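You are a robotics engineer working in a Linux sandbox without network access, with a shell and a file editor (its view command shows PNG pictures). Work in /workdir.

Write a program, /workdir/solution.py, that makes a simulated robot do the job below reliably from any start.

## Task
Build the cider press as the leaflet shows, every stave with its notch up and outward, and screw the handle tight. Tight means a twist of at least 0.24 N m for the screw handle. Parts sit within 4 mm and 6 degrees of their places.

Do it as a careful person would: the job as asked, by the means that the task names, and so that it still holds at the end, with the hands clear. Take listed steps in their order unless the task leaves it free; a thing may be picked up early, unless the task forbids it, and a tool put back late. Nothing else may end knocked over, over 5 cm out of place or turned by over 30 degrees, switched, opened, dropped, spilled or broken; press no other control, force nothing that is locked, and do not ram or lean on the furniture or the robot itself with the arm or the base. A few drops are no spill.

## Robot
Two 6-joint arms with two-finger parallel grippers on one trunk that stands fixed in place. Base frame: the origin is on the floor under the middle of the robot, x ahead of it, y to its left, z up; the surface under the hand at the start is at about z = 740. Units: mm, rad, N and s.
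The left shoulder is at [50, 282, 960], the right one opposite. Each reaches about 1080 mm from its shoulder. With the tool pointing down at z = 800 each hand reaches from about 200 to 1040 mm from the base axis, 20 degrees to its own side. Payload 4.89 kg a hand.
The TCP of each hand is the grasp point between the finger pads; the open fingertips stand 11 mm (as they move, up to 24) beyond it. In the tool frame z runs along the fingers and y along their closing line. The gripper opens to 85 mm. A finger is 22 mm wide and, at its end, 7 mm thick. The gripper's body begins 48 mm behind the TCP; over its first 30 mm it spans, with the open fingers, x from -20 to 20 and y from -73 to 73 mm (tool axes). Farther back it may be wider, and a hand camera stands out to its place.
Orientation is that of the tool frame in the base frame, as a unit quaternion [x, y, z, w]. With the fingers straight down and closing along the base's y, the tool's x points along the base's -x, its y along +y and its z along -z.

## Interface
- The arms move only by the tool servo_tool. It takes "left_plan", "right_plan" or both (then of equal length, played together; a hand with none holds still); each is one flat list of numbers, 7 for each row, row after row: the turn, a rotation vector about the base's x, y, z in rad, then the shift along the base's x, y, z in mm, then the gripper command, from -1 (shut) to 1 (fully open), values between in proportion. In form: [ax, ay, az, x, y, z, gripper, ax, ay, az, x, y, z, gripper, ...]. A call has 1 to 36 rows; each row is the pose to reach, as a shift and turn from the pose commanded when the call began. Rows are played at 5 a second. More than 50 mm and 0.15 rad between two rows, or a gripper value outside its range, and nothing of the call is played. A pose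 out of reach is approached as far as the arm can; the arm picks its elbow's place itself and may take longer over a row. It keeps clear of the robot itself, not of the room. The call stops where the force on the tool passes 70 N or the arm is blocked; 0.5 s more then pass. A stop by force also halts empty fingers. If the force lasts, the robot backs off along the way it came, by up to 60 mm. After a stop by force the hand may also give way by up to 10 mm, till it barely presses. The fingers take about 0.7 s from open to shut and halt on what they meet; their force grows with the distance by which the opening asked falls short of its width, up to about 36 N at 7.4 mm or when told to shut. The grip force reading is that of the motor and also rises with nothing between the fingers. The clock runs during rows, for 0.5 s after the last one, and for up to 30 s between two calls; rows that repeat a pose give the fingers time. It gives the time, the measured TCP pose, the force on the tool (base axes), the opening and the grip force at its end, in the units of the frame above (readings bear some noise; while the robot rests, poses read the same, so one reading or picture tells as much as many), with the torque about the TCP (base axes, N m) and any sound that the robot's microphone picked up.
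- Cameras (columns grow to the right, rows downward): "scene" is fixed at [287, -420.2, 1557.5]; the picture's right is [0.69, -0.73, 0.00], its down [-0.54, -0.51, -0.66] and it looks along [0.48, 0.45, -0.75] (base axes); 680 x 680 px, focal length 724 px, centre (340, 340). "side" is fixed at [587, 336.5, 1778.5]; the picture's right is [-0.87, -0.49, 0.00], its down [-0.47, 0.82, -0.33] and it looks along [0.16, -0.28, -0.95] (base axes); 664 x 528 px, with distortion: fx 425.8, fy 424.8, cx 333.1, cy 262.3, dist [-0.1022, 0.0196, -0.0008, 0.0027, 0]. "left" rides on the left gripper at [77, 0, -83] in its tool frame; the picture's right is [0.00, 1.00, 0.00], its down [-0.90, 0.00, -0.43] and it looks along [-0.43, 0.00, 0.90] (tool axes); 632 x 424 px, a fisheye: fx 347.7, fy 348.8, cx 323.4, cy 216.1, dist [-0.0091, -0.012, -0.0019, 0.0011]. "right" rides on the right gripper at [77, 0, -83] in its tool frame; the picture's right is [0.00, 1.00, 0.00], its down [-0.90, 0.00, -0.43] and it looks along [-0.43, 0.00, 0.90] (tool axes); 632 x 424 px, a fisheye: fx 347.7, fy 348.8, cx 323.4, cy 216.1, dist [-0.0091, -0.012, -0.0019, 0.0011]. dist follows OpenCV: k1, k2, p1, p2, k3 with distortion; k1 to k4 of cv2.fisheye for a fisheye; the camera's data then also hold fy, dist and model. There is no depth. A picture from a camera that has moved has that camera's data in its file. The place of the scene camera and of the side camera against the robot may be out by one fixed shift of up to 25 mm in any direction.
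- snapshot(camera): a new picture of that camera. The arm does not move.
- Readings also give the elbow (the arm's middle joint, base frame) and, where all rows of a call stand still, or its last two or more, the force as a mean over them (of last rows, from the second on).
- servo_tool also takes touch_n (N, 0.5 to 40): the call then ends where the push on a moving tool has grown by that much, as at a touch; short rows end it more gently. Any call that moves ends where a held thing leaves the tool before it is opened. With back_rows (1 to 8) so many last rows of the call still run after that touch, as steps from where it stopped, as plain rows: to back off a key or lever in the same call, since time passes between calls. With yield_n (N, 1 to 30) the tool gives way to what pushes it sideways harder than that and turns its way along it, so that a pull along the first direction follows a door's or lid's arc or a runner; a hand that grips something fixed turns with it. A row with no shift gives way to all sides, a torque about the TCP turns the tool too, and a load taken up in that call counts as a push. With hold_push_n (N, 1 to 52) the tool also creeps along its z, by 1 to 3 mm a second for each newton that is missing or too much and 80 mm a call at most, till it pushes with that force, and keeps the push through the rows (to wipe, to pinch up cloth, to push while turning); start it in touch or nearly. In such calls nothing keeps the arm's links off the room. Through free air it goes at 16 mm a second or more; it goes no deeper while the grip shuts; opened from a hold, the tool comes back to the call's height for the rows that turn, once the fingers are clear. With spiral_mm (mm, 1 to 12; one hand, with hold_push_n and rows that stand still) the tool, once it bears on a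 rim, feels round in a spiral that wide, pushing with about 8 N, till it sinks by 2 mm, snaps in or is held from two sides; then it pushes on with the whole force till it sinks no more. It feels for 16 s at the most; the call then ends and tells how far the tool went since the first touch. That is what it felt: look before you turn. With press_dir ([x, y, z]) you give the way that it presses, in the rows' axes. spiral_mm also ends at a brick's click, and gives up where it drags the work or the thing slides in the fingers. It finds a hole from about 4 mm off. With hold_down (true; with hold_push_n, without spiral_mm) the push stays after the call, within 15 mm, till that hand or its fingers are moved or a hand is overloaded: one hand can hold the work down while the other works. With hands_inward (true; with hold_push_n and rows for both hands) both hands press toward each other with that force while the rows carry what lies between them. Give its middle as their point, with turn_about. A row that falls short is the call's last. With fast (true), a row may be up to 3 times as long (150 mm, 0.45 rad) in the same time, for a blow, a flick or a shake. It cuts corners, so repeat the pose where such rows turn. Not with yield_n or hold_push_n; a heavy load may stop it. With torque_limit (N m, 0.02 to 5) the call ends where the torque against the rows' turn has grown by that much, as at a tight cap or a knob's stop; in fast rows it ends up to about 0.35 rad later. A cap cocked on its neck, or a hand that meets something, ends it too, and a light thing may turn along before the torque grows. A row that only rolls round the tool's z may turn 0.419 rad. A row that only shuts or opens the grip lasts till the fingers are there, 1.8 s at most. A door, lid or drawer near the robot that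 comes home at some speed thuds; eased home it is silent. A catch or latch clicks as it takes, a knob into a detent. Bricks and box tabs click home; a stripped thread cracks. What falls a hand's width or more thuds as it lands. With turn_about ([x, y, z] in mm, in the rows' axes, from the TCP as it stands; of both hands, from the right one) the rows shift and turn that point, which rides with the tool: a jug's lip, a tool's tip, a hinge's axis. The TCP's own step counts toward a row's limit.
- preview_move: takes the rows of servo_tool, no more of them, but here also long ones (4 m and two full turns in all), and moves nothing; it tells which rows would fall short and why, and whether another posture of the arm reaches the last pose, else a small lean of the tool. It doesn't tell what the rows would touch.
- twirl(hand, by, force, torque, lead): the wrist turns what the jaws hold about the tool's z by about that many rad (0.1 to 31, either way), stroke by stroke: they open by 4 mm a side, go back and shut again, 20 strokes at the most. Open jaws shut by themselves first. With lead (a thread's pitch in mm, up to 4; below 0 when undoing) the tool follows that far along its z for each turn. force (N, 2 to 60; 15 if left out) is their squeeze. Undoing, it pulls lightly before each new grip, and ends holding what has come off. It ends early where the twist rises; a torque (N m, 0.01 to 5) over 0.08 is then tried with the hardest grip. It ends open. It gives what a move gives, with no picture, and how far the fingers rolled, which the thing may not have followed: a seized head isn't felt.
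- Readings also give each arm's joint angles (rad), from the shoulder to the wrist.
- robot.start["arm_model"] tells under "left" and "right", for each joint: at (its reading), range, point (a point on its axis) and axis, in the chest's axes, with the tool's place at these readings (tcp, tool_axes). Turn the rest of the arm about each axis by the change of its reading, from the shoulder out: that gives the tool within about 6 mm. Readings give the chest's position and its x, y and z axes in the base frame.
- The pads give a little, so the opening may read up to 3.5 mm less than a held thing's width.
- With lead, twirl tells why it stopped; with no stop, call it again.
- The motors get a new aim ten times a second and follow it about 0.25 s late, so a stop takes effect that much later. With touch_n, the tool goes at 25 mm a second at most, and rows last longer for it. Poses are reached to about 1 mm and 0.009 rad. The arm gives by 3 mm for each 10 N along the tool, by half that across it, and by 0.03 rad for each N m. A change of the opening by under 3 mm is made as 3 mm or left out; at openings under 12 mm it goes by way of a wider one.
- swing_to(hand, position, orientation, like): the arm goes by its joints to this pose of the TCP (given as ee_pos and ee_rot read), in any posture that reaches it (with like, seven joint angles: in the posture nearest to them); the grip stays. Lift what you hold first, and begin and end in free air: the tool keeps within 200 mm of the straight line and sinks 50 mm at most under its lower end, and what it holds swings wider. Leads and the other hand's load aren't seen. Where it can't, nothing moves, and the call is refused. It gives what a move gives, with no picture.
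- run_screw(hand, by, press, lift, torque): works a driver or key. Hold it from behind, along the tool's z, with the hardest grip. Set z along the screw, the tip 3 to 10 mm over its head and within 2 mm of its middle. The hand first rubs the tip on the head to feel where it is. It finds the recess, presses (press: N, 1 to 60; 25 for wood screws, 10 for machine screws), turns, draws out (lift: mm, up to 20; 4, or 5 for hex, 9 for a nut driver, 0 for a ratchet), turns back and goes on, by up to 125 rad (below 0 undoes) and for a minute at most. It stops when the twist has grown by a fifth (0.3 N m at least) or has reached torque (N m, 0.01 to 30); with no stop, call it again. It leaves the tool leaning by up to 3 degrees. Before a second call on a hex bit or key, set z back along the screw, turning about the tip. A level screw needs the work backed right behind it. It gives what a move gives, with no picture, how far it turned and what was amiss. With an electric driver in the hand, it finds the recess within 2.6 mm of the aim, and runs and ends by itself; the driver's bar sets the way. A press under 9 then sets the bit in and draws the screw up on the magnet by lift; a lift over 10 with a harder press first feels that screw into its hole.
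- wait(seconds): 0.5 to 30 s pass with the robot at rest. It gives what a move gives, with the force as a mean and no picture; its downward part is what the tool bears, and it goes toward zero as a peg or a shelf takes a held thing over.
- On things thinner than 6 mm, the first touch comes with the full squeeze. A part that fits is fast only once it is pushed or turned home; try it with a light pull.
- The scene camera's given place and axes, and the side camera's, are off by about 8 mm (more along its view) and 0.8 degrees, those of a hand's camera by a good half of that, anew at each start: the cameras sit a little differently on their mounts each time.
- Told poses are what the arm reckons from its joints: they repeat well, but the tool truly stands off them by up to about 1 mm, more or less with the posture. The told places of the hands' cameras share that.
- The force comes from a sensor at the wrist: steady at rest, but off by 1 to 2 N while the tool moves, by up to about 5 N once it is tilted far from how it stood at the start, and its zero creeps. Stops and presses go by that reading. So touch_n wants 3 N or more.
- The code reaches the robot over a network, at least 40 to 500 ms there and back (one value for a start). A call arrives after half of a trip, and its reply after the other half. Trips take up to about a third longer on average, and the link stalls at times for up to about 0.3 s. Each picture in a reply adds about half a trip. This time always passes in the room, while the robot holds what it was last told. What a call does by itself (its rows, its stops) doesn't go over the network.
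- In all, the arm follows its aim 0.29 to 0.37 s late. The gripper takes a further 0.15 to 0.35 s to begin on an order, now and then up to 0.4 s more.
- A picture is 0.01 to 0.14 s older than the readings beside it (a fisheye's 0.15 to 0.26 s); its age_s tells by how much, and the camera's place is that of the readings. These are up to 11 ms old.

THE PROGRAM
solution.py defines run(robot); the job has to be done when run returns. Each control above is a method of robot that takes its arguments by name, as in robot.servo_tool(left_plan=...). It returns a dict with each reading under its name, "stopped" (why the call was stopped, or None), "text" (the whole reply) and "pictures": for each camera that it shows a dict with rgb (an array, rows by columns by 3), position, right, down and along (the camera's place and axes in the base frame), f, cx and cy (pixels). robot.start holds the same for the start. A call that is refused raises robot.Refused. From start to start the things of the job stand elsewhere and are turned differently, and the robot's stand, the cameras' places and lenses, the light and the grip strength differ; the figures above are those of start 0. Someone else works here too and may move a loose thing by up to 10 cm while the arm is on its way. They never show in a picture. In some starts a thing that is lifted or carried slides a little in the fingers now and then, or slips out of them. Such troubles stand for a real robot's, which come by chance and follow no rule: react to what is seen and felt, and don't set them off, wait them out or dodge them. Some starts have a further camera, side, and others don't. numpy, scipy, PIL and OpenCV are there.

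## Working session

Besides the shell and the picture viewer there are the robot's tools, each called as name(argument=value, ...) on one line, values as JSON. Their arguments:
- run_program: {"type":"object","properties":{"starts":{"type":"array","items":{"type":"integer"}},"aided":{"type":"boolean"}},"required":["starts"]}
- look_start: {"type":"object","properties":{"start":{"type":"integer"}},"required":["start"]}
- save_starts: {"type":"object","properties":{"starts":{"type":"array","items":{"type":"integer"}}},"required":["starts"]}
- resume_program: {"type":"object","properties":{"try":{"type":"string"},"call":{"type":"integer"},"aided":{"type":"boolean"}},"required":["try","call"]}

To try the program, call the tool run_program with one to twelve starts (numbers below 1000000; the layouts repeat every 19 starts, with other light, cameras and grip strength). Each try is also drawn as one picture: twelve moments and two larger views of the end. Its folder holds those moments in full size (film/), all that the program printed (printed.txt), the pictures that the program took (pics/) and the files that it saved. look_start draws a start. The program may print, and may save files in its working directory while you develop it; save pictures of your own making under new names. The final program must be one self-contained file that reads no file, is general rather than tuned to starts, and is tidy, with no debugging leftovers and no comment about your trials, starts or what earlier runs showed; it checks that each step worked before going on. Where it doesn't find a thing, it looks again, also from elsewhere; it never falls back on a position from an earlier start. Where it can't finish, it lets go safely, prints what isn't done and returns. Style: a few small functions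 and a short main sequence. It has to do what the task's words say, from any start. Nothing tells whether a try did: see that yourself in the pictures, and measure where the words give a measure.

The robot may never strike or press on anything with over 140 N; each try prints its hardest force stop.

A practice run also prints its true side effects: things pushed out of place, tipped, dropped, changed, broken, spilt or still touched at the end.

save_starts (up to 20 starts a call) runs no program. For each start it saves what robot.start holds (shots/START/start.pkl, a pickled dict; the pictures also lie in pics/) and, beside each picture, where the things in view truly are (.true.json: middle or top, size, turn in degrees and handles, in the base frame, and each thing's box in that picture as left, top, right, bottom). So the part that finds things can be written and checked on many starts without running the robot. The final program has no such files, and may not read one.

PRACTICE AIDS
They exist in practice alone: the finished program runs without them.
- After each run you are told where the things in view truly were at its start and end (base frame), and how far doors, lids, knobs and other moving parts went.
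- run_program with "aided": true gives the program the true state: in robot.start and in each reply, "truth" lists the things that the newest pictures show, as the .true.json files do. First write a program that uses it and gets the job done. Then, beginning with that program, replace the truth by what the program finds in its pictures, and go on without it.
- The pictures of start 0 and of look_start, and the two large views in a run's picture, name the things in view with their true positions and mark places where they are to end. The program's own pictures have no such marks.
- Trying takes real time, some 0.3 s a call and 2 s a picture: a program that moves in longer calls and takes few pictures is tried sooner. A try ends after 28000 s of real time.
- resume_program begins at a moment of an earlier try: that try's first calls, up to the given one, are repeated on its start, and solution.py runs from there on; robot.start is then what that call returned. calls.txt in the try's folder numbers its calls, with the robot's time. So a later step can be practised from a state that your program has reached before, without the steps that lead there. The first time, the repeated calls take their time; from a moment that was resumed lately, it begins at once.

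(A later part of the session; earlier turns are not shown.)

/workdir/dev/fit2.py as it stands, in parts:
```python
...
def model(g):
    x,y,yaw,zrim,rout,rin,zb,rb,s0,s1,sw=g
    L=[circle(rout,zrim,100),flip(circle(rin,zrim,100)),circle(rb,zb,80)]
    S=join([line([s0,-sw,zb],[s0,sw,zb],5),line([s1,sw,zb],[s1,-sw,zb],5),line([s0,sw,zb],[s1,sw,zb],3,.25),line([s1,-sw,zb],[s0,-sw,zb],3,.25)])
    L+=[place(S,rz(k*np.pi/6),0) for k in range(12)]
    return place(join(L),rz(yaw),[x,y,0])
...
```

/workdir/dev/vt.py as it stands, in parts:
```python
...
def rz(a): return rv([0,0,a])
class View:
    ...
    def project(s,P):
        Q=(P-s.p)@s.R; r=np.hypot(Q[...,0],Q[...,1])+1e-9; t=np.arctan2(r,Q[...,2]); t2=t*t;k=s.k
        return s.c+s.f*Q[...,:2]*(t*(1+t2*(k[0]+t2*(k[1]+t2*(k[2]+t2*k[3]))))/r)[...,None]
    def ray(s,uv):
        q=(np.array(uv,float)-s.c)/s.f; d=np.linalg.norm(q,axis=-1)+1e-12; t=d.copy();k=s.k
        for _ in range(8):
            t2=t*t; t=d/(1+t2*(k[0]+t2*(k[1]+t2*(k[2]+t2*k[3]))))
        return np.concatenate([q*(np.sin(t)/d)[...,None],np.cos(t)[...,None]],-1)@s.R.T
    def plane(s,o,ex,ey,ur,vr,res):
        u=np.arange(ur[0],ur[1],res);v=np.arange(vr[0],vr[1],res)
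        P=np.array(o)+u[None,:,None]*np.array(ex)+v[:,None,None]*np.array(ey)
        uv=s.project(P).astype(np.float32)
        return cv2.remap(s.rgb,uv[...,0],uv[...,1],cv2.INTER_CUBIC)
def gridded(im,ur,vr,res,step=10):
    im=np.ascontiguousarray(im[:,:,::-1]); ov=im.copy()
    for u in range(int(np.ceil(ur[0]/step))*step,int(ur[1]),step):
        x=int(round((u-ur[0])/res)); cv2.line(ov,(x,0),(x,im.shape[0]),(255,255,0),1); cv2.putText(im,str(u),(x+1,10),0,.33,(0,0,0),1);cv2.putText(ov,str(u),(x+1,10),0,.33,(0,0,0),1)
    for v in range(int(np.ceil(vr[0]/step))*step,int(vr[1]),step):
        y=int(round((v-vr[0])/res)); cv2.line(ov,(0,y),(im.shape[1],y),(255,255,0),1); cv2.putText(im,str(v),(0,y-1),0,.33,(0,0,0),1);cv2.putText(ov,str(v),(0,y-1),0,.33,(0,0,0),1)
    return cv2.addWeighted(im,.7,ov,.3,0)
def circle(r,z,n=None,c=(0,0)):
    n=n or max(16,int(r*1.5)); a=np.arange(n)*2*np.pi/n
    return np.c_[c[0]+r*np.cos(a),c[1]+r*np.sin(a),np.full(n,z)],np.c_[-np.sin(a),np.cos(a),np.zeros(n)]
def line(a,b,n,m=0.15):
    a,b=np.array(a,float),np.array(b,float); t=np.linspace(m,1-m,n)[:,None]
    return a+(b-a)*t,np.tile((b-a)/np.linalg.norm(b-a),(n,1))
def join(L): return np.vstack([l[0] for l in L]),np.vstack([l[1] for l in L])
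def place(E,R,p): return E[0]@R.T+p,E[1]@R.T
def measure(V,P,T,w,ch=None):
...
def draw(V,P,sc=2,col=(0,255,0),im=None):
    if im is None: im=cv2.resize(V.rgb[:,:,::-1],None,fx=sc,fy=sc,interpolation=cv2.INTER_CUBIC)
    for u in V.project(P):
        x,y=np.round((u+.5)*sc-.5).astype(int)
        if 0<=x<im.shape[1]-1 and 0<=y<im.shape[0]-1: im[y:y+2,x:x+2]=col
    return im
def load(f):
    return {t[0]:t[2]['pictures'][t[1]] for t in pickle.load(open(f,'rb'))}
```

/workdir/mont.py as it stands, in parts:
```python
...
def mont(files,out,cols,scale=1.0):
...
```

View /workdir/v/a.png

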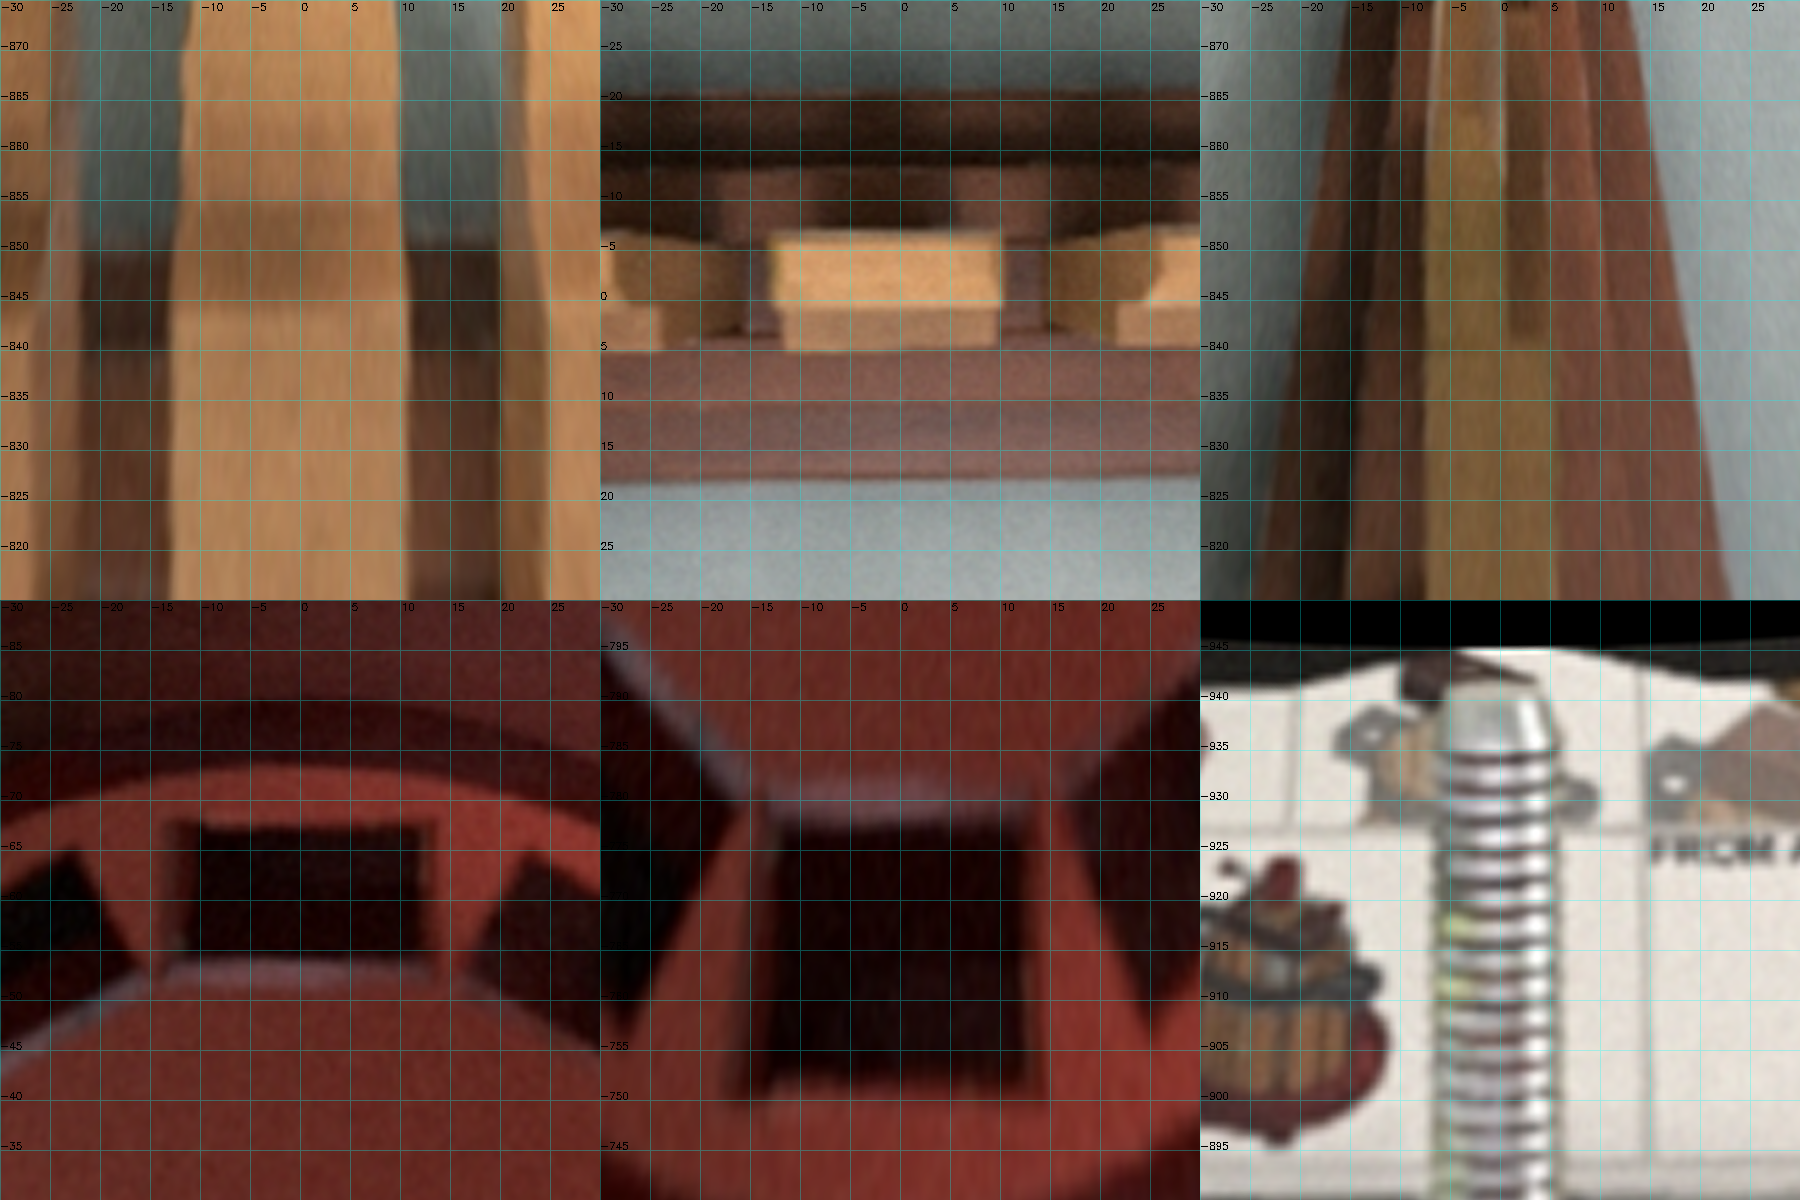

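```bash
cd /workdir; cat > dev/fit3.py <<'E'
import sys; sys.path[:0]=['dev','.']
from vt import *; from mont import mont
np.set_printoptions(suppress=True,linewidth=200)
D=load('runs/004_start8/log.pkl'); out=pickle.load(open('dev/fit2.pkl','rb'))
mL,mR=out['l'][11:],out['r'][11:]
LOG={t[0]:t for t in pickle.load(open('runs/004_start8/log.pkl','rb'))}
def pl(tag,m,o,ex,ey,ur,vr,res,step=10,gam=1):
    V=View(D[tag],m); V.rgb=(255*(V.rgb/255.)**gam).astype(np.uint8)
    return gridded(V.plane(o,ex,ey,ur,vr,res),ur,vr,res,step)
r=LOG['grip10'][3]; p=np.array(r['right_ee_pos'])+[2.1,2.2,0]; R=Rot.from_quat(r['right_ee_rot']).as_matrix()
print(p,R.round(2),View(D['grip10'],mL).p)
ims=[pl(t,mL,p-8*R[:,0],R[:,1],R[:,2],(-80,80),(-120,40),.26,10,.5) for t in('grip10','grip40','grip85')]
ez=np.array([0,0,1.])
def fit(tags,m,model,g0,ws=(8,6,4,3,2,2)):
    VS=[View(D[t],m) for t in tags];g=np.array(g0,float)
    for w in ws:
        M=[(V,)+measure(V,*model(g),w) for V in VS]
        f=lambda x:np.concatenate([((V.project(model(x)[0])-q)*n).sum(1)[ok] for V,q,n,ok,b in M]+[(x-g0)*.2])
        g=least_squares(f,g,loss='cauchy',f_scale=w/4).x
    print(tags,g.round(2),np.median(abs(f(g))).round(2)); return g
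g=fit(['plate1','plate2','plate3'],mR,lambda g:place(join([circle(g[2],g[3]),circle(g[4],g[5],40),circle(g[6],g[5],30)]),np.eye(3),[g[0],g[1],0]),[619,-185.5,51.5,746,15.5,844,8])
def rect(a,b,z,n=8,c=0): return join([line([c+a,-b,z],[c+a,b,z],n),line([c+a,b,z],[c-a,b,z],n),line([c-a,b,z],[c-a,-b,z],n),line([c-a,-b,z],[c+a,-b,z],n)])
g=fit(['block1','block2'],mR,lambda g:place(join([rect(g[3],g[4],g[5]),circle(g[6],g[5],30)]),rz(g[2]/57.3),[g[0],g[1],0]),[611,-379.5,-105,45,22,768,8.5])
V=View(D['small1'],mR)
def hit(V,uv,z): d=V.ray(uv); return V.p+d*(z-V.p[2])/d[2]
w=hit(V,[345,1097-848],748);h=hit(V,[124,1109-848],775);print(w,h)
gw=fit(['small1','small2','small3'],mR,lambda g:place(join([circle(g[2],g[3],40),circle(g[4],g[3],30)]),np.eye(3),[g[0],g[1],0]),[w[0],w[1],20,748,8],(4,3,2,2,2))
gh=fit(['small1','small2','small3','block1','plate1'],mR,lambda g:place(join([circle(g[2],g[3],40),circle(g[4],g[3],30)]),np.eye(3),[g[0],g[1],0]),[h[0],h[1],16,775,7],(4,3,2,2,2))
a=np.radians(-107);ex=rz(a)[:,0];ey=rz(a)[:,1]
ims+=[pl('hoop1',mL,np.array([489,316.4,760.4]),ex,ey,(45,105),(-30,30),.098,5,.6),
 pl('small1',mR,np.r_[gh[:2],0],[1,0,0],-ez,(-80,80),(-840,-680),.26,10),
 pl('st3',mL,np.array([713,380.4,0]),rz(np.radians(-163))[:,0],-ez,(-40,40),(-880,-730),.25,10)]
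mont(ims,'v/a.png',3)
E
python3 dev/fit3.py
```

```text
[ 602.8   -8.4 1050. ] [[ 0.11 -0.99  0.  ]
 [-0.99 -0.11  0.  ]
 [-0.   -0.   -1.  ]] [ 600.4151179   220.8672654  1121.59984606]
['plate1', 'plate2', 'plate3'] [ 618.22 -186.18   51.59  747.95   15.09  844.18    7.27] 0.19
['block1', 'block2'] [ 610.22 -379.34 -105.31   45.24   22.04  766.61    7.44] 0.21
[ 459.03818389 -172.79782828  748.        ] [ 487.86895813 -366.11053983  775.        ]
['small1', 'small2', 'small3'] [ 458.4  -173.41   19.97  750.08    8.44] 0.23
['small1', 'small2', 'small3', 'block1', 'plate1'] [ 488.07 -367.92   15.86  774.3     6.87] 0.16
```

View /workdir/v/a.png

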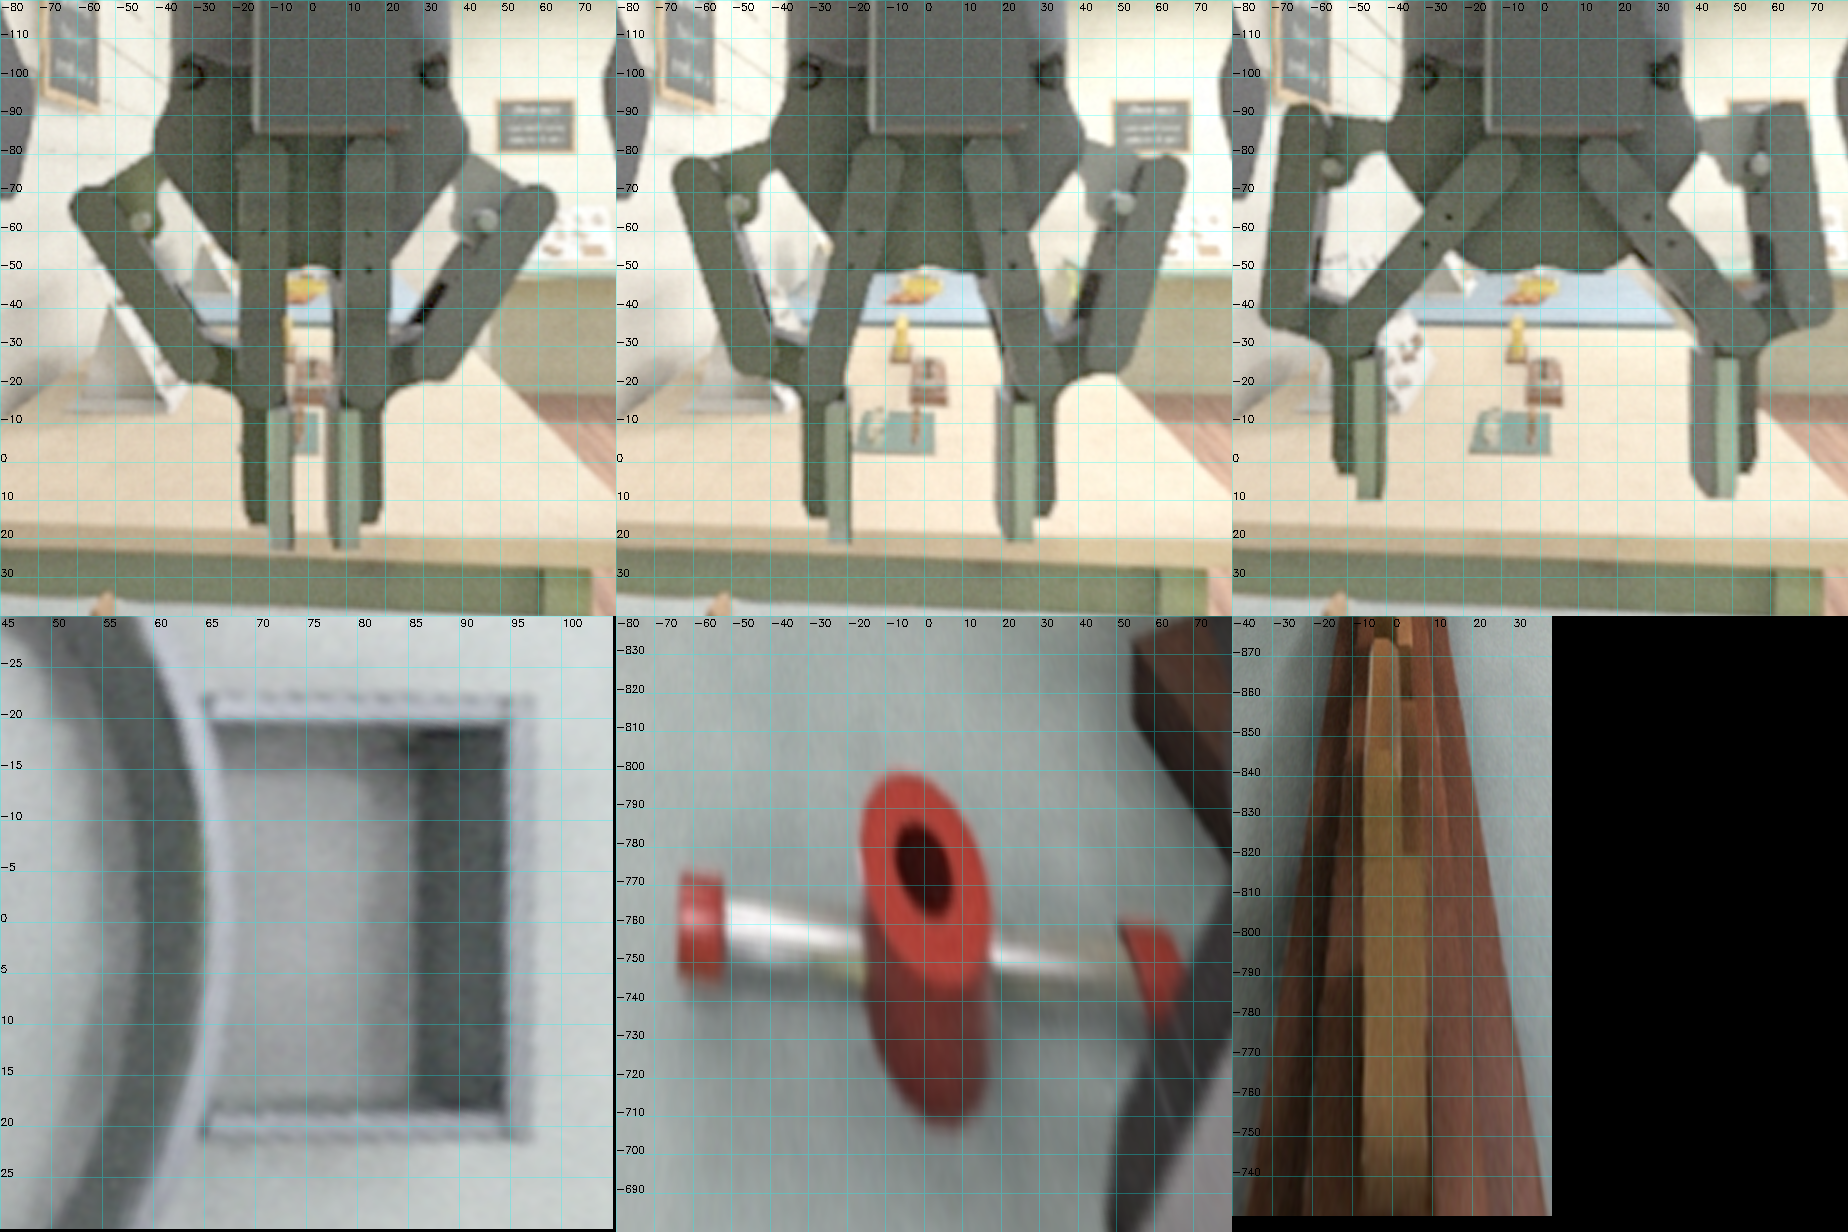

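```bash
cd /workdir; cat > dev/fit4.py <<'E'
exec(open('dev/fit3.py').read().split("r=LOG['grip10']")[0])
ez=np.array([0,0,1.])
def fit(tags,m,model,g0,ws=(8,6,4,3,2,2),D=D):
    VS=[View(D[t],m) for t in tags];g=np.array(g0,float)
    for w in ws:
        M=[(V,)+measure(V,*model(g),w) for V in VS]
        f=lambda x:np.concatenate([((V.project(model(x)[0])-q)*n).sum(1)[ok] for V,q,n,ok,b in M]+[(x-g0)*.2])
        g=least_squares(f,g,loss='cauchy',f_scale=w/4).x
    print(tags,g.round(2),np.median(abs(f(g))).round(2)); return g
def rect(a,b,z,n=8,m=8,c=(0,0)): return place(join([line([a,-b,z],[a,b,z],n,.03),line([a,b,z],[-a,b,z],m),line([-a,b,z],[-a,-b,z],n,.03),line([-a,-b,z],[a,-b,z],m)]),np.eye(3),[*c,0])
mod=lambda g:place(join([rect(g[3],g[4],g[5],30,10),rect(g[6],g[7],g[8],30,10)]),rz(g[2]/57.3),[g[0],g[1],0])
g=fit(['st1','st2','st3','st4','hoop3'],mL,mod,[741.5,289.5,-163,30,118,750,17,118,770],(8,6,6,5,4,3,2,2))
P=mod(g)[0]
ims=[draw(View(D[t],mL),P,2)[100:700,200:1100] for t in ('st1','st2')]+[draw(View(D['st3'],mL),P,3)[150:750,500:1400]]
V=View(D['small2'],mR); h=np.array([488.07,-367.92,0])
ims.append(pl('block1',mR,h,[1,0,0],-ez,(-90,90),(-810,-690),.2,10))
mont(ims,'v/a.png',2)
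E
python3 dev/fit4.py
```

```text
['st1', 'st2', 'st3', 'st4', 'hoop3'] [ 740.81  289.65 -162.39   34.84  120.37  748.17   19.59  120.03  769.31] 0.37
```

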